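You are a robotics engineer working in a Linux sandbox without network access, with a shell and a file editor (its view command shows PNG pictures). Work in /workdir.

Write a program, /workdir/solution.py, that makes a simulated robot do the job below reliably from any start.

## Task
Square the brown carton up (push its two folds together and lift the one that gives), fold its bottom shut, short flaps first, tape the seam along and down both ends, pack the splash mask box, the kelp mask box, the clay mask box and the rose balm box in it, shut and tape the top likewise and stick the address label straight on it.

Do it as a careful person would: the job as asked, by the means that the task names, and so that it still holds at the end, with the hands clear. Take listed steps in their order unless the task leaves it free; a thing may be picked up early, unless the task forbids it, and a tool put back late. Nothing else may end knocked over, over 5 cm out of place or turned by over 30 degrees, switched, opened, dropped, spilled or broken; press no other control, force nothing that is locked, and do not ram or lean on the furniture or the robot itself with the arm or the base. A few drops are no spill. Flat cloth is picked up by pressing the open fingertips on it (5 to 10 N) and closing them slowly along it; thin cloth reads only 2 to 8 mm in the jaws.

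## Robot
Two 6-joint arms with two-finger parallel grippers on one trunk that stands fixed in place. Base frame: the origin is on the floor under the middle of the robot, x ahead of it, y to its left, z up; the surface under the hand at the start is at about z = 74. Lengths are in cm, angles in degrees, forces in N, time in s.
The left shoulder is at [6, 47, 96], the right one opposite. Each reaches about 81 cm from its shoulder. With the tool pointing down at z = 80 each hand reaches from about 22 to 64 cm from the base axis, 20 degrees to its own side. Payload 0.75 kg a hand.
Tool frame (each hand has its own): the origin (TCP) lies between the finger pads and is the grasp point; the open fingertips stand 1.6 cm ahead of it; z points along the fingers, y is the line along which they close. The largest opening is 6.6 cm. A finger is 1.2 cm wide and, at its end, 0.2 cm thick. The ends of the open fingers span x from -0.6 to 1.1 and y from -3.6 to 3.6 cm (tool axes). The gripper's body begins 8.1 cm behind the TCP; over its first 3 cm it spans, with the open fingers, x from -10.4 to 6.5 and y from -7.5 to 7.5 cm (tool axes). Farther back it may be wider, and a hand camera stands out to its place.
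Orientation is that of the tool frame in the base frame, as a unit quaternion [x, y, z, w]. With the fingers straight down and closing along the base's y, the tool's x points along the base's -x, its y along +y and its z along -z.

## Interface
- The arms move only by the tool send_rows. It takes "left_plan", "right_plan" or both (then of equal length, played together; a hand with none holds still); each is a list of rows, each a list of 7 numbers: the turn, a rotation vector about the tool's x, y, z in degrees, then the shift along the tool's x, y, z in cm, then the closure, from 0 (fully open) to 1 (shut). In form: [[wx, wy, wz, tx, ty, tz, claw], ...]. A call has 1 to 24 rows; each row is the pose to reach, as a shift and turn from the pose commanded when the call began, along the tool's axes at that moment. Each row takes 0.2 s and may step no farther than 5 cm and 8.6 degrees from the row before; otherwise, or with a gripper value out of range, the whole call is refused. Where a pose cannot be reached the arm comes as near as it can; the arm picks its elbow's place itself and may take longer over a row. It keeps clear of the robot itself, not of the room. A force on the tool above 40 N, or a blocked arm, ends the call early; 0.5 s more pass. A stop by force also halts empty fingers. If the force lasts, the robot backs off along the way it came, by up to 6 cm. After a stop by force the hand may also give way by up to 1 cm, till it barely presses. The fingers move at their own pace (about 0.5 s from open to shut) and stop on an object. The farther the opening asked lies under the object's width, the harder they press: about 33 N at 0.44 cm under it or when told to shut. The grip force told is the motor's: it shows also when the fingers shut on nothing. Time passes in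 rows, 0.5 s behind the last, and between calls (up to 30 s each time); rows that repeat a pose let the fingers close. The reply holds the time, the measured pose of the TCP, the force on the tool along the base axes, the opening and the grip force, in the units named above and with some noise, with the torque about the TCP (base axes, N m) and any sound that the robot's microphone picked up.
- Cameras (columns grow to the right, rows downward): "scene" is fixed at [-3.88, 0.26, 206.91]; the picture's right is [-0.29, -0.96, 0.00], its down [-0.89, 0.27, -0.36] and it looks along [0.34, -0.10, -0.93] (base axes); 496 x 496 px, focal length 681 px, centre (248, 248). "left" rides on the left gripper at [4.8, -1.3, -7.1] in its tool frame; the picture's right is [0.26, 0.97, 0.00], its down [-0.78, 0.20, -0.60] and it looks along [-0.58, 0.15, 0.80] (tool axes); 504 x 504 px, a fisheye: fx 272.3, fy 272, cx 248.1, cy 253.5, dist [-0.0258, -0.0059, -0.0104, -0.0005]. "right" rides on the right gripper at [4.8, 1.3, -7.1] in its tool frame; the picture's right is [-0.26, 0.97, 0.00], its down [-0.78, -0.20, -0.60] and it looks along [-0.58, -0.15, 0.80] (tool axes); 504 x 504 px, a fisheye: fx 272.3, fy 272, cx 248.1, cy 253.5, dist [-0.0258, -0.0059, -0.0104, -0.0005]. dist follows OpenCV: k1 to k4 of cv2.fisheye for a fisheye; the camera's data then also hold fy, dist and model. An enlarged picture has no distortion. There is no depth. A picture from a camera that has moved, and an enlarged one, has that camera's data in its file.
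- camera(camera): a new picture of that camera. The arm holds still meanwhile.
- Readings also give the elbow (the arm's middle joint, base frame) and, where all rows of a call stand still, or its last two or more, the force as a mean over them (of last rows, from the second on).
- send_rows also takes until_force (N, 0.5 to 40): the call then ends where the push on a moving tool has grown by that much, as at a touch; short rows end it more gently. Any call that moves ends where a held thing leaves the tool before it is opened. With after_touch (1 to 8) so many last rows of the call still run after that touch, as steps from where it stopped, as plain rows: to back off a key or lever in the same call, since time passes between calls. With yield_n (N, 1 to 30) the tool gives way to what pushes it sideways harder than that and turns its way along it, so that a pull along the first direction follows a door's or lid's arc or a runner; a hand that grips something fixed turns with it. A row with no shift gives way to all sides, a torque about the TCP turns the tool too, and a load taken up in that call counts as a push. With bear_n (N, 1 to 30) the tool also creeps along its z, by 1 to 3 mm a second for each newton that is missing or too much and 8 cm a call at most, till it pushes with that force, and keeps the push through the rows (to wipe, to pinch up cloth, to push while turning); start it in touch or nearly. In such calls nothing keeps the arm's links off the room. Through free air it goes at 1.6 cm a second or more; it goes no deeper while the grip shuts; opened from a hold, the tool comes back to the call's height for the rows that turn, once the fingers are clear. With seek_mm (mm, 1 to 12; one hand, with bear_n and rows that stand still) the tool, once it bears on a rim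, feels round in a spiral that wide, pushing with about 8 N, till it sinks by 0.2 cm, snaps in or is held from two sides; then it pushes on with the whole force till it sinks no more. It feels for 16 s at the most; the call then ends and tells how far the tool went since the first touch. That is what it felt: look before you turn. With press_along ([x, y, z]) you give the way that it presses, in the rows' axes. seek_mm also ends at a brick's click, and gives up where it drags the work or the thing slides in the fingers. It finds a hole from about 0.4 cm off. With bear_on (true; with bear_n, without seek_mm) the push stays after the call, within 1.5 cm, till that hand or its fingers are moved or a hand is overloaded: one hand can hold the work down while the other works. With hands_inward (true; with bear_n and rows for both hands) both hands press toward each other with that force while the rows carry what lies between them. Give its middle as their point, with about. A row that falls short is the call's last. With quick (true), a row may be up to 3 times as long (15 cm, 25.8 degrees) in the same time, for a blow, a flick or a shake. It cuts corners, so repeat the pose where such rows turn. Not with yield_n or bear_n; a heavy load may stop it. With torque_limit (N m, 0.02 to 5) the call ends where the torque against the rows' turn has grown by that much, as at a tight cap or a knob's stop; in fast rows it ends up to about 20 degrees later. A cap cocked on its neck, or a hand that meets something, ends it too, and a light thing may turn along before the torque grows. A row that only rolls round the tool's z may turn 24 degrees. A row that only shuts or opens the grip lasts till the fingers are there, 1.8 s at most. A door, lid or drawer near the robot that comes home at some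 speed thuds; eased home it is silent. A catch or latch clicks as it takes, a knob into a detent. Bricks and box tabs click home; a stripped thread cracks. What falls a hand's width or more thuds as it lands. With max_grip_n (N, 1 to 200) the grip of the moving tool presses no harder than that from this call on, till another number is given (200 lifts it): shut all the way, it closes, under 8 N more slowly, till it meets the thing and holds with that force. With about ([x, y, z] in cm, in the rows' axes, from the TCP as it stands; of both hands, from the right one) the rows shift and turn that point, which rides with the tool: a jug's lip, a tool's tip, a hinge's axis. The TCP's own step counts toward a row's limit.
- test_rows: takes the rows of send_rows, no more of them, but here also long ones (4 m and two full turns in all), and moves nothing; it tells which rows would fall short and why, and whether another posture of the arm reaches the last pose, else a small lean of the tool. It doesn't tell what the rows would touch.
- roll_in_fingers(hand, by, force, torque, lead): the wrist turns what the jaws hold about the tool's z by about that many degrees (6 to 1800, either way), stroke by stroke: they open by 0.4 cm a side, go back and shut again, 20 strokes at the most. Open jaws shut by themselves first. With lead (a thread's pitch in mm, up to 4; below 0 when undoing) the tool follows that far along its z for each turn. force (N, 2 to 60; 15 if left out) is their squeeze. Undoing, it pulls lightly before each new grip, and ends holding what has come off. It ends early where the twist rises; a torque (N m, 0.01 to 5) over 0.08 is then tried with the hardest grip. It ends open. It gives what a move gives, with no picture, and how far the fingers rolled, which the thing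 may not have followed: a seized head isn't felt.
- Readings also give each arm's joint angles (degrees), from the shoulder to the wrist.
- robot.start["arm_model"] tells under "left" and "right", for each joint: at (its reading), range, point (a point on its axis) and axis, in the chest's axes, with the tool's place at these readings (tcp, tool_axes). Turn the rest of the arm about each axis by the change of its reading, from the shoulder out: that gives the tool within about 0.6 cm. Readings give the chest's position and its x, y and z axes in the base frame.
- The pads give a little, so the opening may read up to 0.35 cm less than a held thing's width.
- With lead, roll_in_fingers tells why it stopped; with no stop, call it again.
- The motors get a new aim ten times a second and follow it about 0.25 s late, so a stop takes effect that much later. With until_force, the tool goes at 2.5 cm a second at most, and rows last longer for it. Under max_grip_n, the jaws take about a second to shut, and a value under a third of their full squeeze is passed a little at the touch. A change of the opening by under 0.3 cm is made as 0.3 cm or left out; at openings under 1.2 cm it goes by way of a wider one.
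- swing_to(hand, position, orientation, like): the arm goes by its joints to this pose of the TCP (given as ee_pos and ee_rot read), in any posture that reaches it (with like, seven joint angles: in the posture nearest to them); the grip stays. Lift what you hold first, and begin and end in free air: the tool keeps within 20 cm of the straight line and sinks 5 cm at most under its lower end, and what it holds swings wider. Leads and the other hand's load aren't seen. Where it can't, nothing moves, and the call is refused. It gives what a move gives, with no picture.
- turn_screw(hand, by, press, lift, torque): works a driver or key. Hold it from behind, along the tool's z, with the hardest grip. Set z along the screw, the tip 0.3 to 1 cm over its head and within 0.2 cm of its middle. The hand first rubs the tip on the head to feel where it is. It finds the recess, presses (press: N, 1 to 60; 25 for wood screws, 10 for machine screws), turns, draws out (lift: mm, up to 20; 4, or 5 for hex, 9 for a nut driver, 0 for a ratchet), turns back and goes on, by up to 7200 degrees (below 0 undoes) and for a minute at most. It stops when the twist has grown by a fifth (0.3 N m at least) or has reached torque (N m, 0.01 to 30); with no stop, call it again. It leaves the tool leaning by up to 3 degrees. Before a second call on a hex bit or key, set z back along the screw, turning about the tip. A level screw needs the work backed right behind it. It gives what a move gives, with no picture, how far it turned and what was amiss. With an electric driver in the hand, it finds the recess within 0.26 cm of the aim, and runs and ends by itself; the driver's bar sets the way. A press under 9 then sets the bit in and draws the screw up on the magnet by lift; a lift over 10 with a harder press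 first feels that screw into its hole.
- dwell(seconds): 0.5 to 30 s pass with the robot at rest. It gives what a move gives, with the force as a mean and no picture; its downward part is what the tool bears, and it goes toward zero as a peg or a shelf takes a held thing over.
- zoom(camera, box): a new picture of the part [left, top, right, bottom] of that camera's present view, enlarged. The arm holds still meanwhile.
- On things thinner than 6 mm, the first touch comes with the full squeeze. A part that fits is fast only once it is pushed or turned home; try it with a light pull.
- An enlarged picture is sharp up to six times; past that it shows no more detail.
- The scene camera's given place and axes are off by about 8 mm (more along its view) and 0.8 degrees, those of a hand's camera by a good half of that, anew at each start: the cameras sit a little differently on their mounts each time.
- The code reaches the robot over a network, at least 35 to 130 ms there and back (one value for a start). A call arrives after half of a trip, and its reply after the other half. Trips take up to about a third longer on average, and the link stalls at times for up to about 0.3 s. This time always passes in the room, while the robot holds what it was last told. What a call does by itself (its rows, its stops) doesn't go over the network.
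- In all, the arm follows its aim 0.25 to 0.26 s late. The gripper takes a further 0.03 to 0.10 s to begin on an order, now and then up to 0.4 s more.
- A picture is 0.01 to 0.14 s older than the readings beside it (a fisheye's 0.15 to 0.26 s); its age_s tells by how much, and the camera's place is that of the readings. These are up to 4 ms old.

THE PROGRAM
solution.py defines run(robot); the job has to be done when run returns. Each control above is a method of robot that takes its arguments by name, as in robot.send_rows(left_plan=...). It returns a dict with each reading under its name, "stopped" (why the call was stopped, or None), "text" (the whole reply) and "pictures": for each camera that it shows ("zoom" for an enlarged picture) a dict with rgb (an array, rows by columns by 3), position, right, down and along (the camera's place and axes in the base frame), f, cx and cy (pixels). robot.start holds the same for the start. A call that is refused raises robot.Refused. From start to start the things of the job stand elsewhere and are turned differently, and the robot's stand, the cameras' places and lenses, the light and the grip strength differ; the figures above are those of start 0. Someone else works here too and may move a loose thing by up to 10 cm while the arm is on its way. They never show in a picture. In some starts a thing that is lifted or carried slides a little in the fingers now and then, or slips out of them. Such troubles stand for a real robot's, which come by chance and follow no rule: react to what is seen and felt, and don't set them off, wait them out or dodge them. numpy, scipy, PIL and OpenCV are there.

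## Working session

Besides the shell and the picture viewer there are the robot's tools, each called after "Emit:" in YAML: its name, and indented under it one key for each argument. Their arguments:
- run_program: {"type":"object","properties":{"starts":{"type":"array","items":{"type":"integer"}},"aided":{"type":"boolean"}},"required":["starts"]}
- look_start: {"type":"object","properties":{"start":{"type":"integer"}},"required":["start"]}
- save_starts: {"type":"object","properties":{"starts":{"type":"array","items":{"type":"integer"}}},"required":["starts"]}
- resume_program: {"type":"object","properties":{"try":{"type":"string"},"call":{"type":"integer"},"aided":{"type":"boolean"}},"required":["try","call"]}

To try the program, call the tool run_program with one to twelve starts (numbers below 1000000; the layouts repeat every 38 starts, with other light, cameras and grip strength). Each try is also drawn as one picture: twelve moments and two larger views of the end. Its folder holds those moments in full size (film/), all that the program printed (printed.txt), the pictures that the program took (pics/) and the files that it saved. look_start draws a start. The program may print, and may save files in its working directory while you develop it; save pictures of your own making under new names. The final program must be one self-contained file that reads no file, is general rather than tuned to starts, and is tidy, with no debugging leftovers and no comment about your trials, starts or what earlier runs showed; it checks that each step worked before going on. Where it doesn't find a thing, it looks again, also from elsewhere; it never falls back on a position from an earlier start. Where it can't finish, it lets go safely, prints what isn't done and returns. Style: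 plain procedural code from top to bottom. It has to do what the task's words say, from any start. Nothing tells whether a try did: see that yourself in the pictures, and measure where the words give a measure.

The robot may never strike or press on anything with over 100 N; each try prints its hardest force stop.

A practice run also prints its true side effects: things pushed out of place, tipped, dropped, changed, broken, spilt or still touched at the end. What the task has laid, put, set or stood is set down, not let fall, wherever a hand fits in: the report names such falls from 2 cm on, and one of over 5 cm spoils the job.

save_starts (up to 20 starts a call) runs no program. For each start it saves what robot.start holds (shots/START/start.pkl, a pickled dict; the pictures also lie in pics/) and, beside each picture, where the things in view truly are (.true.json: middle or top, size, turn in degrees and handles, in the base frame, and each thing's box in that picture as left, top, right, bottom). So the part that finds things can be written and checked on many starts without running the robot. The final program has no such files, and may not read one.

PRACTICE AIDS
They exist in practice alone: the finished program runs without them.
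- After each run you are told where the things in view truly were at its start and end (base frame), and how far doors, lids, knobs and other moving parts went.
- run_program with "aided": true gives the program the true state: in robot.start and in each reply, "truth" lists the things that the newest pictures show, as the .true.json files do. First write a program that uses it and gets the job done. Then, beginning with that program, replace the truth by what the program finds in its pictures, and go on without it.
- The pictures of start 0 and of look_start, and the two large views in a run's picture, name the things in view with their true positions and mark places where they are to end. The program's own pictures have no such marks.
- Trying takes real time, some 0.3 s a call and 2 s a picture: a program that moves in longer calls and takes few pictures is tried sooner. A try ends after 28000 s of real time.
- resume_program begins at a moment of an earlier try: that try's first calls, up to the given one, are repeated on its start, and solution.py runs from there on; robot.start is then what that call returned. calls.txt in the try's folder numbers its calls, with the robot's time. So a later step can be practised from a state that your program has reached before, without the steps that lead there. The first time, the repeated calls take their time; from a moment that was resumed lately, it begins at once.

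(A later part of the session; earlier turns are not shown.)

Emit:
run_program:
  starts: [255,264,265,266,267,268]

```text
start 255: the program ran to its end; ended at 1852 s after 1137 calls; force stops 0; side effects: none; picture: runs/155_start255/film.png
truly, at the start (base frame, cm): splash mask box middle [39.2, 10.4, 76.3], turned -11.0 degrees; brown carton inside top [42.6, -5.7, 81.8], turned -107.0 degrees; kelp mask box middle [63.8, 8.7, 75.8], turned -75.0 degrees; clay mask box middle [46.5, 29.5, 76.3], turned -1.0 degrees; rose balm box middle [52.9, 15.7, 75.6], turned -172.0 degrees; address label middle [63.0, 23.0, 81.5], turned -93.0 degrees; brown carton front bottom flap middle [38.4, -4.3, 74.2], turned to 0.0 degrees (shut 90.0, open 0.0); brown carton left bottom flap middle [39.8, -1.1, 74.8], turned to 0.0 degrees (shut 90.0, open 0.0); brown carton back bottom flap middle [33.9, -18.7, 75.1], turned to 0.0 degrees (shut 90.0, open 0.0); brown carton right bottom flap middle [33.2, -22.1, 74.4], turned to -0.0 degrees (shut 90.0, open 0.0); brown carton left wall middle [48.4, -3.8, 74.8], turned to 2.0 degrees (shut 90.0, open 0.0); brown carton back wall middle [42.9, -21.5, 75.1], turned to 178.0 degrees (shut 90.0, open 0.0); brown carton right wall middle [41.8, -24.8, 74.4], turned to 2.0 degrees (shut 90.0, open 0.0); brown carton left top flap middle [57.0, -6.5, 74.8], turned to 0.0 degrees (shut 90.0, open 0.0); brown carton front top flap middle [56.3, -9.9, 74.2], turned to 0.0 degrees (shut 90.0, open 0.0); brown carton back top flap middle [51.8, -24.2, 75.1], turned to 0.0 degrees (shut 90.0, open 0.0)
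truly, at the end (base frame, cm): brown carton middle [35.9, -15.7, 79.7], turned 147.0 degrees; brown carton inside top [40.0, -9.2, 74.8], turned 147.0 degrees; address label middle [42.0, -6.4, 85.5], turned -123.0 degrees; kelp oil vial middle [34.7, 54.2, 76.8], turned -90.0 degrees; pink massage stone middle [48.2, 51.8, 78.5], turned -90.0 degrees; white clay brush middle [54.5, 51.7, 81.0], turned -90.0 degrees; small pink bowl middle [38.2, 46.7, 75.8], turned -90.0 degrees; drying stand middle [53.7, 51.7, 75.5], turned -90.0 degrees; bamboo tray middle [47.7, 70.2, 75.5], turned -90.0 degrees; red tape gun middle [61.5, -51.4, 76.9], turned 17.0 degrees
truly, parts that move: brown carton front bottom flap turns from 90 (shut) to 0 (open) degrees: 0 at the start, -54.6 to 90.6 on the way, 90 at the end; brown carton left bottom flap turns from 90 (shut) to 0 (open) degrees: 0 at the start, 0 to 150.8 on the way, 89.7 at the end; brown carton back bottom flap turns from 90 (shut) to 0 (open) degrees: 0 at the start, -35.7 to 90.5 on the way, 90 at the end; brown carton right bottom flap turns from 90 (shut) to 0 (open) degrees: -0 at the start, -0 to 150.9 on the way, 89.7 at the end; brown carton left wall turns from 90 (shut) to 0 (open) degrees: 2 at the start, 2 to 135 on the way, 89.9 at the end; brown carton back wall turns from 90 (shut) to 0 (open) degrees: 178 at the start, 45 to 178 on the way, 90.1 at the end; brown carton right wall turns from 90 (shut) to 0 (open) degrees: 2 at the start, 2 to 135 on the way, 89.9 at the end; brown carton left top flap turns from 90 (shut) to 0 (open) degrees: 0 at the start, 0 to 135.3 on the way, 90 at the end
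The carton is packed, taped and labelled.

start 264: the program ran to its end; ended at 1058 s after 728 calls; force stops 0; side effects: none; picture: runs/155_start264/film.png
truly, at the start (base frame, cm): splash mask box middle [38.5, -7.4, 76.3], turned 166.0 degrees; brown carton inside top [41.2, -23.3, 81.8], turned -90.0 degrees; kelp mask box middle [45.1, 17.4, 75.8], turned -108.0 degrees; clay mask box middle [45.5, 2.0, 76.3], turned 40.0 degrees; rose balm box middle [33.8, 15.5, 75.6], turned -60.0 degrees; address label middle [57.7, 7.8, 81.5], turned -90.0 degrees; brown carton left bottom flap middle [37.2, -19.7, 74.8], turned to 0.0 degrees (shut 90.0, open 0.0); brown carton front bottom flap middle [36.8, -23.3, 74.2], turned to 0.0 degrees (shut 90.0, open 0.0); brown carton left wall middle [46.2, -19.7, 74.8], turned to 2.0 degrees (shut 90.0, open 0.0); brown carton back bottom flap middle [36.8, -38.2, 75.1], turned to 0.0 degrees (shut 90.0, open 0.0); brown carton back wall middle [46.2, -38.2, 75.1], turned to 178.0 degrees (shut 90.0, open 0.0); brown carton left top flap middle [55.2, -19.7, 74.8], turned to 0.0 degrees (shut 90.0, open 0.0); brown carton front top flap middle [55.6, -23.3, 74.2], turned to 0.0 degrees (shut 90.0, open 0.0); brown carton back top flap middle [55.6, -38.2, 75.1], turned to 0.0 degrees (shut 90.0, open 0.0); small pink bowl middle [38.2, 31.7, 75.8], turned -90.0 degrees; label feeder middle [60.3, 7.7, 77.7], turned -90.0 degrees
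truly, at the end (base frame, cm): brown carton middle [41.9, -26.2, 87.1], turned 33.0 degrees; splash mask box middle [34.9, -56.1, 76.3], turned 180.0 degrees; brown carton inside top [37.7, -19.8, 92.1], turned 33.0 degrees; kelp mask box middle [44.7, 23.1, 75.8], turned -1.0 degrees; clay mask box middle [58.1, 23.4, 76.3], turned 0.0 degrees; rose balm box middle [31.0, 21.6, 75.6], turned 91.0 degrees; address label middle [57.7, 7.8, 81.5], turned -90.0 degrees; brown carton front bottom flap middle [42.3, -26.8, 96.5], turned to -9.4 degrees (shut 90.0, open 0.0); brown carton left bottom flap middle [31.3, -24.7, 96.1], turned to -0.0 degrees (shut 90.0, open 0.0); kelp oil vial middle [34.7, 39.2, 76.8], turned -90.0 degrees; red tape gun middle [48.6, -64.4, 76.9], turned 10.0 degrees; bamboo tray middle [47.7, 55.2, 75.5], turned -90.0 degrees; brown carton left wall middle [31.3, -24.7, 87.1], turned to 65.7 degrees (shut 90.0, open 0.0); pink massage stone middle [48.2, 36.8, 78.5], turned -90.0 degrees; white clay brush middle [54.5, 36.7, 81.0], turned -90.0 degrees; small pink bowl middle [38.2, 31.7, 75.8], turned -90.0 degrees
truly, parts that move: brown carton left bottom flap turns from 90 (shut) to 0 (open) degrees: 0 at the start, 0 to 8.3 on the way, -0 at the end; brown carton front bottom flap turns from 90 (shut) to 0 (open) degrees: 0 at the start, -24 to 0.1 on the way, -9.4 at the end; brown carton left wall turns from 90 (shut) to 0 (open) degrees: 2 at the start, 2 to 135 on the way, 65.7 at the end; brown carton back bottom flap turns from 90 (shut) to 0 (open) degrees: 0 at the start, -68 to 0 on the way, -29.3 at the end; brown carton back wall turns from 90 (shut) to 0 (open) degrees: 178 at the start, 45 to 178 on the way, 114.3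 at the end; brown carton left top flap turns from 90 (shut) to 0 (open) degrees: 0 at the start, 0 to 0 on the way, 0 at the end; brown carton front top flap turns from 90 (shut) to 0 (open) degrees: 0 at the start, 0 to 6.2 on the way, 1.2 at the end; brown carton back top flap turns from 90 (shut) to 0 (open) degrees: 0 at the start, -2 to 0.7 on the way, -0.9 at the end
Trouble: the flaps do not stay bent.
Trouble: the flaps do not stay bent.
Trouble: the carton can not be slid to where the arms reach it.
Trouble: the carton can not be slid to where the arms reach it.
Not done: fold its bottom shut, tape the bottom, turn the carton over, pack the boxes, fold the top shut, tape the top, stick the label on.

start 265: the program ran to its end; ended at 963 s after 601 calls; force stops 0; side effects: none; picture: runs/155_start265/film.png
truly, at the start (base frame, cm): brown carton middle [52.2, -25.2, 74.2], turned -76.0 degrees; splash mask box middle [44.4, -3.8, 76.3], turned -16.0 degrees; brown carton inside top [47.3, -26.4, 81.8], turned -76.0 degrees; kelp mask box middle [59.9, -7.4, 75.8], turned -3.0 degrees; clay mask box middle [44.4, 8.8, 76.3], turned -50.0 degrees; rose balm box middle [45.8, 17.8, 75.6], turned -4.0 degrees; address label middle [57.5, 9.6, 81.5], turned -101.0 degrees; brown carton back bottom flap middle [46.6, -42.0, 75.1], turned to 0.0 degrees (shut 90.0, open 0.0); brown carton back wall middle [55.7, -39.8, 75.1], turned to 178.0 degrees (shut 90.0, open 0.0); brown carton front bottom flap middle [43.0, -27.4, 74.2], turned to 0.0 degrees (shut 90.0, open 0.0); brown carton left bottom flap middle [42.6, -23.9, 74.8], turned to 0.0 degrees (shut 90.0, open 0.0); brown carton left wall middle [51.3, -21.8, 74.8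], turned to 2.0 degrees (shut 90.0, open 0.0); brown carton back top flap middle [64.8, -37.6, 75.1], turned to 0.0 degrees (shut 90.0, open 0.0); brown carton front top flap middle [61.3, -23.0, 74.2], turned to 0.0 degrees (shut 90.0, open 0.0); brown carton left top flap middle [60.1, -19.7, 74.8], turned to 0.0 degrees (shut 90.0, open 0.0); label feeder middle [60.0, 9.1, 77.7], turned -101.0 degrees
truly, at the end (base frame, cm): brown carton middle [48.8, -23.8, 87.1], turned 53.0 degrees; splash mask box middle [34.3, -54.2, 76.3], turned -90.0 degrees; brown carton inside top [42.6, -19.2, 92.1], turned 53.0 degrees; kelp mask box middle [37.5, -71.9, 75.8], turned 1.0 degrees; clay mask box middle [55.4, 21.0, 76.3], turned -151.0 degrees; rose balm box middle [47.6, 16.2, 75.6], turned -90.0 degrees; address label middle [57.5, 9.6, 81.5], turned -101.0 degrees; brown carton left bottom flap middle [39.1, -25.5, 96.1], turned to 1.2 degrees (shut 90.0, open 0.0); brown carton front bottom flap middle [49.4, -24.3, 96.4], turned to -12.4 degrees (shut 90.0, open 0.0); brown carton left wall middle [39.1, -25.5, 87.1], turned to 58.3 degrees (shut 90.0, open 0.0); bamboo tray middle [52.7, 55.2, 75.5], turned -90.0 degrees; pink massage stone middle [53.2, 36.8, 78.5], turned -90.0 degrees; white clay brush middle [59.5, 36.7, 81.0], turned -90.0 degrees; red tape gun middle [57.8, -63.5, 76.9], turned -10.0 degrees; small pink bowl middle [43.2, 31.7, 75.8], turned -90.0 degrees; brown carton left top flap middle [39.1, -25.5, 78.2], turned to 0.0 degrees (shut 90.0, open 0.0)
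truly, parts that move: brown carton back bottom flap turns from 90 (shut) to 0 (open) degrees: 0 at the start, -59.7 to 1.2 on the way, -31.1 at the end; brown carton back wall turns from 90 (shut) to 0 (open) degrees: 178 at the start, 45 to 178 on the way, 121.7 at the end; brown carton front bottom flap turns from 90 (shut) to 0 (open) degrees: 0 at the start, -36.3 to 0.1 on the way, -12.4 at the end; brown carton left bottom flap turns from 90 (shut) to 0 (open) degrees: 0 at the start, -1.2 to 9.8 on the way, 1.2 at the end; brown carton left wall turns from 90 (shut) to 0 (open) degrees: 2 at the start, 2 to 135 on the way, 58.3 at the end; brown carton back top flap turns from 90 (shut) to 0 (open) degrees: 0 at the start, -3.1 to 2.7 on the way, -0.7 at the end; brown carton front top flap turns from 90 (shut) to 0 (open) degrees: 0 at the start, -1 to 2.6 on the way, 1 at the end; brown carton left top flap turns from 90 (shut) to 0 (open) degrees: 0 at the start, 0 to 0 on the way, 0 at the end
Trouble: the carton can not be slid to where the arms reach it.
Trouble: the carton can not be slid to where the arms reach it.
Trouble: the carton can not be slid to where the arms reach it.
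Trouble: the carton can not be slid to where the arms reach it.
Not done: fold its bottom shut, tape the bottom, turn the carton over, pack the boxes, fold the top shut, tape the top, stick the label on.

start 266: the program ran to its end; ended at 1736 s after 1062 calls; force stops 0; side effects: none; picture: runs/155_start266/film.png
truly, at the start (base frame, cm): brown carton middle [37.4, -19.7, 74.2], turned -78.0 degrees; splash mask box middle [35.0, -3.0, 76.3], turned -2.0 degrees; brown carton inside top [32.5, -20.7, 81.8], turned -78.0 degrees; kelp mask box middle [60.9, -9.9, 75.8], turned 71.0 degrees; clay mask box middle [35.3, 8.9, 76.3], turned 40.0 degrees; rose balm box middle [31.0, 23.2, 75.6], turned 79.0 degrees; address label middle [53.8, 14.7, 81.5], turned -104.0 degrees; brown carton left wall middle [36.7, -16.2, 74.8], turned to 2.0 degrees (shut 90.0, open 0.0); brown carton left bottom flap middle [27.9, -18.1, 74.8], turned to 0.0 degrees (shut 90.0, open 0.0); brown carton front bottom flap middle [28.2, -21.6, 74.2], turned to 0.0 degrees (shut 90.0, open 0.0); label feeder middle [56.4, 14.1, 77.7], turned -104.0 degrees; brown carton left top flap middle [45.5, -14.4, 74.8], turned to 0.0 degrees (shut 90.0, open 0.0); brown carton front top flap middle [46.6, -17.8, 74.2], turned to 0.0 degrees (shut 90.0, open 0.0); brown carton back wall middle [40.4, -34.4, 75.1], turned to 178.0 degrees (shut 90.0, open 0.0); brown carton back bottom flap middle [31.3, -36.3, 75.1], turned to 0.0 degrees (shut 90.0, open 0.0); brown carton back top flap middle [49.6, -32.4, 75.1], turned to 0.0 degrees (shut 90.0, open 0.0)
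truly, at the end (base frame, cm): brown carton middle [35.2, -16.1, 79.7], turned 146.0 degrees; address label middle [41.4, -6.8, 85.6], turned -124.0 degrees; white clay brush middle [49.5, 41.7, 81.0], turned -90.0 degrees; kelp oil vial middle [29.7, 44.2, 76.8], turned -90.0 degrees; red tape gun middle [43.4, -52.6, 76.9], turned 12.0 degrees; pink massage stone middle [43.2, 41.8, 78.5], turned -90.0 degrees; bamboo tray middle [42.7, 60.2, 75.5], turned -90.0 degrees; jade face roller middle [55.1, 41.8, 80.8], turned -90.0 degrees; small pink bowl middle [33.2, 36.7, 75.8], turned -90.0 degrees; drying stand middle [48.7, 41.7, 75.5], turned -90.0 degrees
truly, parts that move: brown carton left wall turns from 90 (shut) to 0 (open) degrees: 2 at the start, 2 to 135 on the way, 89.9 at the end; brown carton left bottom flap turns from 90 (shut) to 0 (open) degrees: 0 at the start, -1.3 to 150.9 on the way, 89.7 at the end; brown carton front bottom flap turns from 90 (shut) to 0 (open) degrees: 0 at the start, -37.7 to 90.5 on the way, 90 at the end; brown carton left top flap turns from 90 (shut) to 0 (open) degrees: 0 at the start, 0 to 135.3 on the way, 89.9 at the end; brown carton front top flap turns from 90 (shut) to 0 (open) degrees: 0 at the start, -69.4 to 90.3 on the way, 90 at the end; brown carton back wall turns from 90 (shut) to 0 (open) degrees: 178 at the start, 45 to 178 on the way, 90.1 at the end; brown carton back bottom flap turns from 90 (shut) to 0 (open) degrees: 0 at the start, -58.9 to 90.6 on the way, 90 at the end; brown carton back top flap turns from 90 (shut) to 0 (open) degrees: 0 at the start, -76.7 to 90.3 on the way, 90.2 at the end
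The carton is packed, taped and labelled.

start 267: the program ran to its end; ended at 1740 s after 1064 calls; force stops 0; side effects: none; picture: runs/155_start267/film.png
truly, at the start (base frame, cm): splash mask box middle [33.6, 20.8, 76.3], turned 95.0 degrees; brown carton inside top [42.7, -10.6, 81.8], turned -111.0 degrees; kelp mask box middle [55.0, 8.2, 75.8], turned 1.0 degrees; clay mask box middle [42.9, 31.2, 76.3], turned 88.0 degrees; rose balm box middle [53.0, 18.3, 75.6], turned -179.0 degrees; address label middle [66.1, 20.7, 81.5], turned -90.0 degrees; brown carton back bottom flap middle [33.2, -23.0, 75.1], turned to 0.0 degrees (shut 90.0, open 0.0); brown carton front bottom flap middle [38.6, -9.0, 74.2], turned to 0.0 degrees (shut 90.0, open 0.0); brown carton left bottom flap middle [40.2, -5.9, 74.8], turned to 0.0 degrees (shut 90.0, open 0.0); brown carton back wall middle [42.0, -26.4, 75.1], turned to 178.0 degrees (shut 90.0, open 0.0); brown carton left wall middle [48.6, -9.1, 74.8], turned to 2.0 degrees (shut 90.0, open 0.0); kelp oil vial middle [34.7, 54.2, 76.8], turned -90.0 degrees; bamboo tray middle [47.7, 70.2, 75.5], turned -90.0 degrees; brown carton back top flap middle [50.7, -29.7, 75.1], turned to 0.0 degrees (shut 90.0, open 0.0); brown carton left top flap middle [57.0, -12.4, 74.8], turned to 0.0 degrees (shut 90.0, open 0.0); brown carton front top flap middle [56.1, -15.8, 74.2], turned to 0.0 degrees (shut 90.0, open 0.0)
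truly, at the end (base frame, cm): brown carton middle [35.2, -15.1, 79.7], turned 146.0 degrees; brown carton inside top [39.5, -8.7, 74.8], turned 146.0 degrees; address label middle [41.0, -6.0, 85.5], turned -124.0 degrees; kelp oil vial middle [34.7, 54.2, 76.8], turned -90.0 degrees; pink massage stone middle [48.2, 51.8, 78.5], turned -90.0 degrees; white clay brush middle [54.5, 51.7, 81.0], turned -90.0 degrees; small pink bowl middle [38.2, 46.7, 75.8], turned -90.0 degrees; jade face roller middle [60.1, 51.8, 80.8], turned -90.0 degrees; red tape gun middle [52.1, -53.2, 76.9], turned 19.0 degrees; drying stand middle [53.7, 51.7, 75.5], turned -90.0 degrees; bamboo tray middle [47.7, 70.2, 75.5], turned -90.0 degrees
truly, parts that move: brown carton back bottom flap turns from 90 (shut) to 0 (open) degrees: 0 at the start, -59.8 to 90.4 on the way, 90 at the end; brown carton front bottom flap turns from 90 (shut) to 0 (open) degrees: 0 at the start, -38.8 to 90.4 on the way, 90 at the end; brown carton left bottom flap turns from 90 (shut) to 0 (open) degrees: 0 at the start, 0 to 147.2 on the way, 89.7 at the end; brown carton back wall turns from 90 (shut) to 0 (open) degrees: 178 at the start, 45 to 178 on the way, 90.1 at the end; brown carton left wall turns from 90 (shut) to 0 (open) degrees: 2 at the start, 2 to 135 on the way, 89.9 at the end; brown carton back top flap turns from 90 (shut) to 0 (open) degrees: 0 at the start, -75.9 to 90.4 on the way, 90.3 at the end; brown carton left top flap turns from 90 (shut) to 0 (open) degrees: 0 at the start, -1.4 to 135.3 on the way, 90 at the end; brown carton front top flap turns from 90 (shut) to 0 (open) degrees: 0 at the start, -67.9 to 90.4 on the way, 90.2 at the end
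The carton is packed, taped and labelled.

start 268: the program ran to its end; ended at 1902 s after 1096 calls; force stops 0; side effects: none; picture: runs/155_start268/film.png
truly, at the start (base frame, cm): brown carton middle [41.2, -8.3, 74.2], turned -90.0 degrees; splash mask box middle [35.7, 9.8, 76.3], turned 0.0 degrees; brown carton inside top [36.2, -8.3, 81.8], turned -90.0 degrees; kelp mask box middle [54.0, 9.1, 75.8], turned -61.0 degrees; clay mask box middle [43.7, 31.9, 76.3], turned -104.0 degrees; rose balm box middle [31.2, 24.7, 75.6], turned 108.0 degrees; address label middle [52.7, 22.8, 81.5], turned -90.0 degrees; brown carton left bottom flap middle [32.2, -4.7, 74.8], turned to 0.0 degrees (shut 90.0, open 0.0); brown carton front bottom flap middle [31.8, -8.3, 74.2], turned to 0.0 degrees (shut 90.0, open 0.0); brown carton back bottom flap middle [31.8, -23.2, 75.1], turned to 0.0 degrees (shut 90.0, open 0.0); brown carton left wall middle [41.2, -4.7, 74.8], turned to 2.0 degrees (shut 90.0, open 0.0); brown carton back wall middle [41.2, -23.2, 75.1], turned to 178.0 degrees (shut 90.0, open 0.0); label feeder middle [55.3, 22.7, 77.7], turned -90.0 degrees; brown carton left top flap middle [50.2, -4.7, 74.8], turned to 0.0 degrees (shut 90.0, open 0.0); brown carton front top flap middle [50.6, -8.3, 74.2], turned to 0.0 degrees (shut 90.0, open 0.0); brown carton back top flap middle [50.6, -23.2, 75.1], turned to 0.0 degrees (shut 90.0, open 0.0)
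truly, at the end (base frame, cm): brown carton middle [35.9, -16.8, 79.7], turned 146.0 degrees; brown carton inside top [40.2, -10.5, 74.8], turned 146.0 degrees; address label middle [42.2, -7.4, 85.5], turned -124.0 degrees; pink massage stone middle [43.2, 51.8, 78.5], turned -90.0 degrees; small pink bowl middle [33.2, 46.7, 75.8], turned -90.0 degrees; red tape gun middle [44.4, -49.7, 76.9], turned 10.0 degrees; drying stand middle [48.7, 51.7, 75.5], turned -90.0 degrees
truly, parts that move: brown carton left bottom flap turns from 90 (shut) to 0 (open) degrees: 0 at the start, -1.3 to 148.9 on the way, 89.7 at the end; brown carton front bottom flap turns from 90 (shut) to 0 (open) degrees: 0 at the start, -43 to 90.5 on the way, 90 at the end; brown carton back bottom flap turns from 90 (shut) to 0 (open) degrees: 0 at the start, -53.3 to 90.5 on the way, 90 at the end; brown carton left wall turns from 90 (shut) to 0 (open) degrees: 2 at the start, 2 to 135 on the way, 89.8 at the end; brown carton back wall turns from 90 (shut) to 0 (open) degrees: 178 at the start, 45 to 178 on the way, 90.2 at the end; brown carton left top flap turns from 90 (shut) to 0 (open) degrees: 0 at the start, 0 to 135.3 on the way, 89.8 at the end; brown carton front top flap turns from 90 (shut) to 0 (open) degrees: 0 at the start, -65.5 to 90.4 on the way, 90 at the end; brown carton back top flap turns from 90 (shut) to 0 (open) degrees: 0 at the start, -80.1 to 90.4 on the way, 90.1 at the end
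Trouble: the gun slipped out of the fingers.
The carton is packed, taped and labelled.
```

```bash
cd /workdir; diff dev/src_ctx21a/g_flaps.py src/g_flaps.py; diff -q dev/src_ctx21a src; ls runs | tail -8
```

```text
6c6
< SPREAD = {'on its flaps': (-40, 3), 'upright': (-72, 30)}  # how far and for how many seconds
---
> SPREAD = {'on its flaps': (-40, 3), 'upright': (-68, 30)}  # how far and for how many seconds
19a20
>     """The open jaws go astride a long flap, and the inner finger's pad bends it outward."""
21,23c22,25
<     arc = [(a, 6, -0.55 - max(0, 0.7 + a / 35)) for a in np.linspace(0, last, 2 - int(last / 6))]
<     return [flap_pose(frame, hand, 1 + SIDE[hand], a, radius, off, 33, max(0, -a - 40) / 2, max(-0.3 + a / 12, -1.8))
<             for a, radius, off in [(0, 11, -2.4), (0, 6, -2.4)] + arc]
---
>     arc = [(a, 5, -CARD / 2) for a in np.linspace(0, last, 2 - int(last / 6))]
>     poses = [flap_pose(frame, hand, 1 + SIDE[hand], a, radius, off, 33, max(0, -a - 40) / 2, max(-0.3 + a / 12, -2.2))
>              for a, radius, off in [(0, 11, -2.4), (0, 5, -2.4)] + arc]
>     return [shifted(pose, SIDE[hand] * 3.3 * pose[1][:, 1]) for pose in poses]
41c43
< def bend(ways, most, seconds):
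---
> def bend(ways, claw, most, seconds):
44c46
<         grip(hand, 1)
---
>         grip(hand, claw)
65c67
<             bend({hand: way(carton_frame(), hand) for hand in HANDS}, most, seconds)
---
>             bend({hand: way(carton_frame(), hand) for hand in HANDS}, 1 if rest > 0 else 0, most, seconds)
Files dev/src_ctx21a/a_motion.py and src/a_motion.py differ
Files dev/src_ctx21a/b_vision.py and src/b_vision.py differ
Files dev/src_ctx21a/g_flaps.py and src/g_flaps.py differ
Files dev/src_ctx21a/i_tape.py and src/i_tape.py differ
153_start263
154_start255
155_start255
155_start264
155_start265
155_start266
155_start267
155_start268
```

```bash
cd /workdir; cat src/g_flaps.py | sed -n 1,85p; echo ------; cat runs/155_start264/printed.txt | head -20; echo -----; cat runs/155_start265/printed.txt | head; echo; head -120 runs/155_start264/calls.txt | cut -c1-150 | tail -70; grep -rIl -i "minutes left\|deadline" --include=*.txt --include=*.md . 2>/dev/null | head
```

```text
# ---------------------------------------------------------------- folding flaps

SPIN = vec(0, 0, -9)  # how spreading its long flaps turns the carton
SPREAD = {'on its flaps': (-40, 3), 'upright': (-68, 30)}  # how far and for how many seconds


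def flap_pose(frame, hand, k, angle, radius, off, tilt, flare=0, back=0):
    """The fingertips `off` outside flap k, which stands at that angle, and `back` toward the hand's
    end of the carton; the hand leans by `tilt` toward that end and by `flare` toward its side."""
    s, inward = SIDE[hand], heading(90 + 90 * k)
    crease = HINGE[k % 2] * Z - inward * ((BREADTH, LENGTH)[k % 2] + CARD) / 2
    tip = crease + radius * (cos(angle) * Z + sin(angle) * inward) + off * (sin(angle) * Z - cos(angle) * inward)
    axes = turn(-s * flare * X) @ tool(s * sin(tilt) * X - cos(tilt) * Z, X if k == 3 else -X)
    return leaning(hand, frame[0] + frame[1] @ (tip - s * back * X), frame[1] @ axes)


def spreading_way(frame, hand):
    """The open jaws go astride a long flap, and the inner finger's pad bends it outward."""
    last = SPREAD[S.stance][0]
    arc = [(a, 5, -CARD / 2) for a in np.linspace(0, last, 2 - int(last / 6))]
    poses = [flap_pose(frame, hand, 1 + SIDE[hand], a, radius, off, 33, max(0, -a - 40) / 2, max(-0.3 + a / 12, -2.2))
             for a, radius, off in [(0, 11, -2.4), (0, 5, -2.4)] + arc]
    return [shifted(pose, SIDE[hand] * 3.3 * pose[1][:, 1]) for pose in poses]


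def short_way(frame, hand):
    arc = [(a, np.interp(a, (40, 110), (5.7, 4.7)), 0.9) for a in np.linspace(0, 148, 17)]
    return [flap_pose(frame, hand, 2 + SIDE[hand], *spot, 10) for spot in [(0, 11, 3), (0, 5.7, 2.5)] + arc]


def long_way(frame, hand):
    first, lean = min(S.upper[1 + SIDE[hand]], 30), (36, 14) if hand == 'left' else (15, 27)
    arc = [(a, np.interp(a, (50, 90), (5.7, 5)), 0.45) for a in np.linspace(first, 98, 17)]
    return [flap_pose(frame, hand, 1 + SIDE[hand], *spot, *lean) for spot in [(first, 11, 3), (first, 5.7, 2)] + arc]


def aside(hand, pose):
    return shifted(pose, 7 * unit((shoulder(hand) - pose[0]) * vec(1, 1, 0)) + Z)


def bend(ways, claw, most, seconds):
    """Bends two opposite flaps at once, holds them so that the creases set, and lets them go."""
    for hand in HANDS:
        grip(hand, claw)
        travel(hand, aside(hand, ways[hand][0]))
    go({hand: way[:2] for hand, way in ways.items()}, step=2.5)
    done = work({hand: way[2:] + way[-1:] for hand, way in ways.items()}, most, snags=3)
    status('left', 'bent'); status('right'); tell() #dev
    if done:
        dwell(seconds)
    ease(*HANDS)
    move({hand: (way[-3:1:-2] if done else []) + [way[0], aside(hand, way[0])] for hand, way in ways.items()}, step=2.5)


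def crease(flaps, way, spot, most, seconds, rest, enough):
    """Bends a pair of flaps till they rest at about that angle, `enough` at the least. Where the
    arms don't reach them, the carton is first slid to the spot."""
    for tries in range(4):
        if all((S.upper[k] - enough) * rest > 0 for k in flaps):
            return
        if tries < 3:
            log('crease', way.__name__, ['%.1f' % leeway(hand, way(carton_frame(), hand)) for hand in HANDS]) #dev
            if min(leeway(hand, way(carton_frame(), hand)) for hand in HANDS) < 0.3:
                slide_carton(spot)
            bend({hand: way(carton_frame(), hand) for hand in HANDS}, 1 if rest > 0 else 0, most, seconds)
            note_carton(S.spot['carton'], S.stance, S.corner, [rest if k in flaps else S.upper[k] for k in range(4)])
            see_carton(flaps=range(4))
    raise Failed('the flaps do not stay bent')


def spread_flaps(spot):
    """Bends the long flaps outward, so that a hand fits between them."""
    last, seconds = SPREAD[S.stance]
    crease((0, 2), spreading_way, spot - SPIN, 14, seconds, 0.55 * last, 0.6 * last + 13)


def fold_flaps(spot):
    """Folds the short flaps in, then the long ones over them."""
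    if min(S.upper[1], S.upper[3]) < 76 and not S.packed:
        spread_flaps(spot)
    crease((1, 3), short_way, spot, 12, 30, 88, 76)
    crease((0, 2), long_way, spot, 14, 30, 53, 40)
------
Trouble: the flaps do not stay bent.
Trouble: the flaps do not stay bent.
Trouble: the carton can not be slid to where the arms reach it.
Trouble: the carton can not be slid to where the arms reach it.
Not done: fold its bottom shut, tape the bottom, turn the carton over, pack the boxes, fold the top shut, tape the top, stick the label on.
-----
Trouble: the carton can not be slid to where the arms reach it.
Trouble: the carton can not be slid to where the arms reach it.
Trouble: the carton can not be slid to where the arms reach it.
Trouble: the carton can not be slid to where the arms reach it.
Not done: fold its bottom shut, tape the bottom, turn the carton over, pack the boxes, fold the top shut, tape the top, stick the label on.

51 78.0 s dwell
52 78.0 s camera
53 82.2 s send_rows
54 83.3 s dwell
55 83.3 s camera
56 88.7 s send_rows
57 89.7 s dwell
58 89.8 s camera
59 92.6 s send_rows
60 93.7 s dwell
61 93.7 s camera
62 95.6 s send_rows
63 96.7 s dwell
64 96.7 s camera
65 99.5 s send_rows
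66 100.6 s dwell
67 100.6 s camera
68 102.9 s send_rows
69 103.9 s dwell
70 104.0 s camera
71 105.5 s send_rows
72 106.5 s dwell
73 106.6 s camera
74 109.4 s send_rows
75 110.4 s dwell
76 110.5 s camera
77 111.9 s send_rows
78 117.9 s send_rows
79 118.7 s send_rows
80 118.7 s zoom
81 119.5 s send_rows
82 123.7 s send_rows
83 124.8 s dwell
84 124.8 s camera
85 128.2 s send_rows
86 129.3 s dwell
87 129.3 s camera
88 132.8 s send_rows
89 133.5 s send_rows
90 134.3 s send_rows
91 134.3 s zoom
92 135.2 s send_rows
93 138.5 s send_rows
94 139.6 s dwell
95 139.6 s camera
96 143.2 s send_rows
97 144.2 s dwell
98 144.3 s camera
99 148.5 s send_rows
100 149.3 s send_rows
101 150.1 s send_rows
102 150.1 s zoom
103 150.9 s send_rows
104 152.7 s send_rows
105 153.7 s dwell
106 153.8 s camera
107 157.2 s send_rows
108 158.2 s dwell
109 158.3 s camera
110 161.1 s send_rows
111 191.9 s send_rows
112 192.7 s send_rows
113 197.0 s send_rows
114 198.1 s dwell
115 198.1 s zoom
116 198.2 s camera
117 199.0 s send_rows
118 199.8 s send_rows
119 200.5 s send_rows
120 201.3 s send_rows
```

```bash
cd /workdir; ls runs/155_start264 runs/155_start264/pics | head -80; ls *.md dev/*.md 2>/dev/null
```

```text
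runs/155_start264:
calls.txt
film
film.png
pics
printed.txt
solution.py

runs/155_start264/pics:
000_left.json
000_left.png
000_right.json
000_right.png
000_scene.json
000_scene.png
002_scene.json
002_scene.png
003_zoom.json
003_zoom.png
007_left.json
007_left.png
010_left.json
010_left.png
014_left.json
014_left.png
018_left.json
018_left.png
022_left.json
022_left.png
026_left.json
026_left.png
029_left.json
029_left.png
033_left.json
033_left.png
037_left.json
037_left.png
040_left.json
040_left.png
044_left.json
044_left.png
047_left.json
047_left.png
053_right.json
053_right.png
056_right.json
056_right.png
060_right.json
060_right.png
064_right.json
064_right.png
068_right.json
068_right.png
072_right.json
072_right.png
075_right.json
075_right.png
079_right.json
079_right.png
083_right.json
083_right.png
086_right.json
086_right.png
090_right.json
090_right.png
093_right.json
093_right.png
099_zoom.json
099_zoom.png
104_left.json
104_left.png
107_left.json
107_left.png
112_zoom.json
112_zoom.png
116_right.json
116_right.png
120_right.json
120_right.png
124_zoom.json
```

View /workdir/runs/155_start265/film.png

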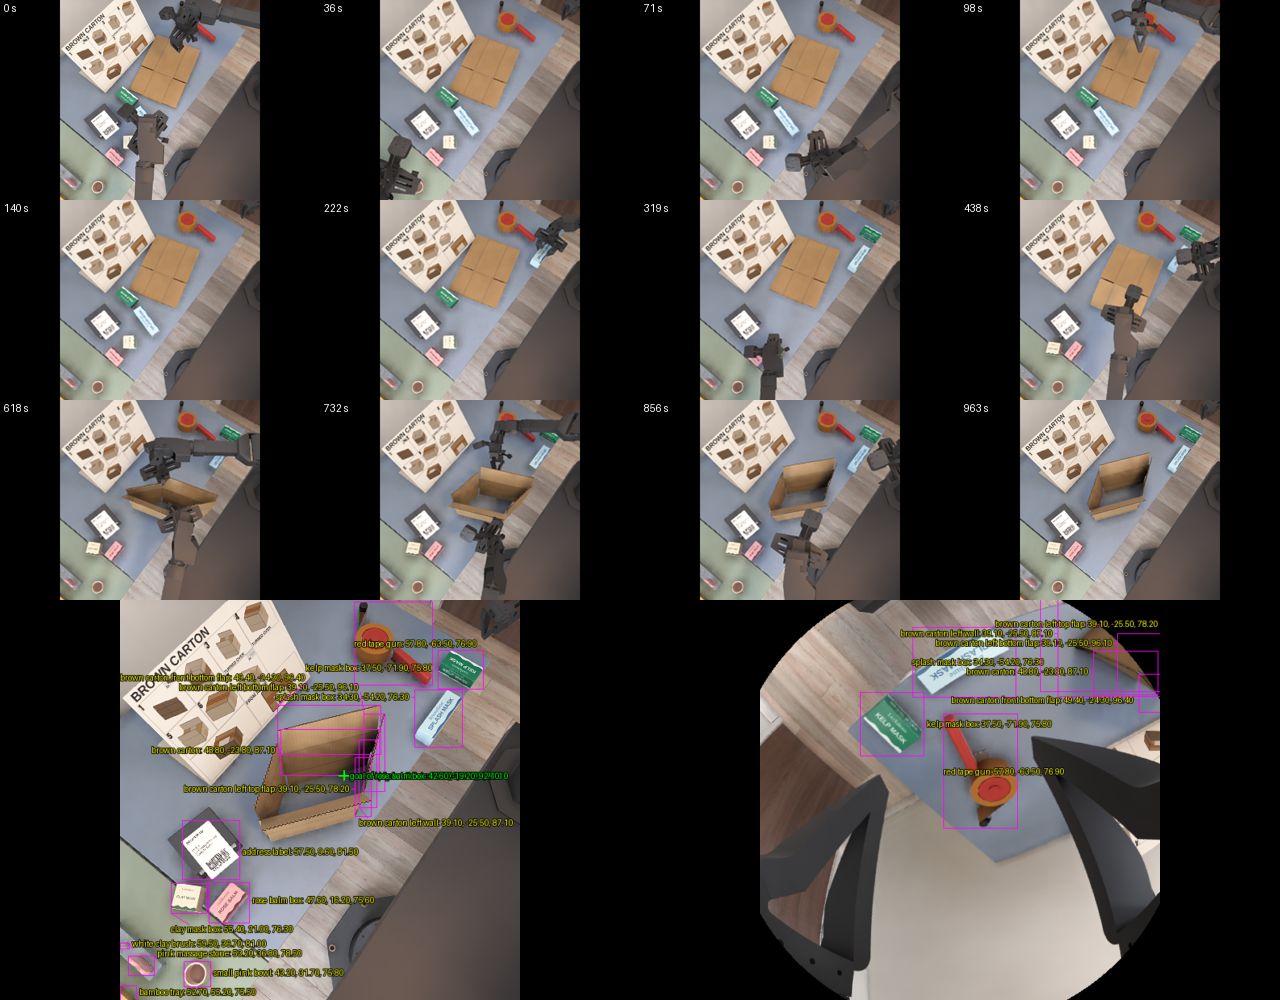

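```bash
cd /workdir; cp -r src dev/src_ctx23_before; cp dev/src_ctx21a/g_flaps.py src/g_flaps.py; dev/final.sh; cp solution.py dev/cand_156.py; diff dev/good_142.py solution.py
```

```text
undefined set()
unused set()
S unread set() S unset set()
2552 lines, longest 134 []
30c30
<     """A thing has slipped out of the fingers."""
---
>     """A thing has slid in the fingers or slipped out of them."""
669a670,679
> def scene_views():
>     S.scene = picture('scene')
>     return [S.scene, overview(vec(55, 0, TABLE), 28)]
> 
> 
> def openness(views):
>     """How much of the table's picture the arms leave open."""
>     return (views[1].depth > 900).mean()
> 
> 
673,674c683
<     S.scene = picture('scene')
<     views = [S.scene, overview(vec(55, 0, TABLE), 28)]
---
>     views = scene_views()
680a690,691
>                 if openness(views) < 0.7:  # an arm stood before the scene camera
>                     views[:2] = max(views[:2], scene_views(), key=openness)
682a694
>         S.scene = views[0]
1907c1919
<     """Measures how the gun sits in the hand."""
---
>     """Measures how the gun sits in the hand. One that has slid toward the fingertips must be taken anew."""
1909,1910c1921,1923
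<     x, support = max((fit(lambda x: placed(GUN, *held_gun(x)), (0, droop, 0, 0, 0, 0), (3, 4, 3, 0.4, 0.1, 0.3),
<                           views, others()) for droop in range(-15, 16, 5)), key=lambda result: result[1])
---
>     seats = [*product(range(-15, 16, 5), [0]), *product((3, 11, 19), (-1.4, -2.8))]
>     x, support = max((fit(lambda x: placed(GUN, *held_gun(x)), (0, droop, 0, 0, 0, out), (3, 4, 3, 0.4, 0.1, 0.4),
>                           views, others()) for droop, out in seats), key=lambda result: result[1])
1913a1927,1928
>     if x[5] < -0.9 or norm(x[:3]) > 18:
>         raise Slipped('the tape gun has slid in the fingers')
1920,1921c1935,1937
<     travel('right', shifted(pose, 14 * Z))
<     go({'right': shifted(pose, 8 * Z)})
---
>     height = max(14, S.table + 5.5 - (pose[0] + pose[1] @ S.point['right'])[2])
>     travel('right', shifted(pose, height * Z))
>     go({'right': shifted(pose, (height - 6) * Z)})
```

Emit:
save_starts:
  starts: [0]

```text
shots/0: start.pkl, pics/000_scene.true.json, pics/000_right.true.json, pics/000_left.true.json
```

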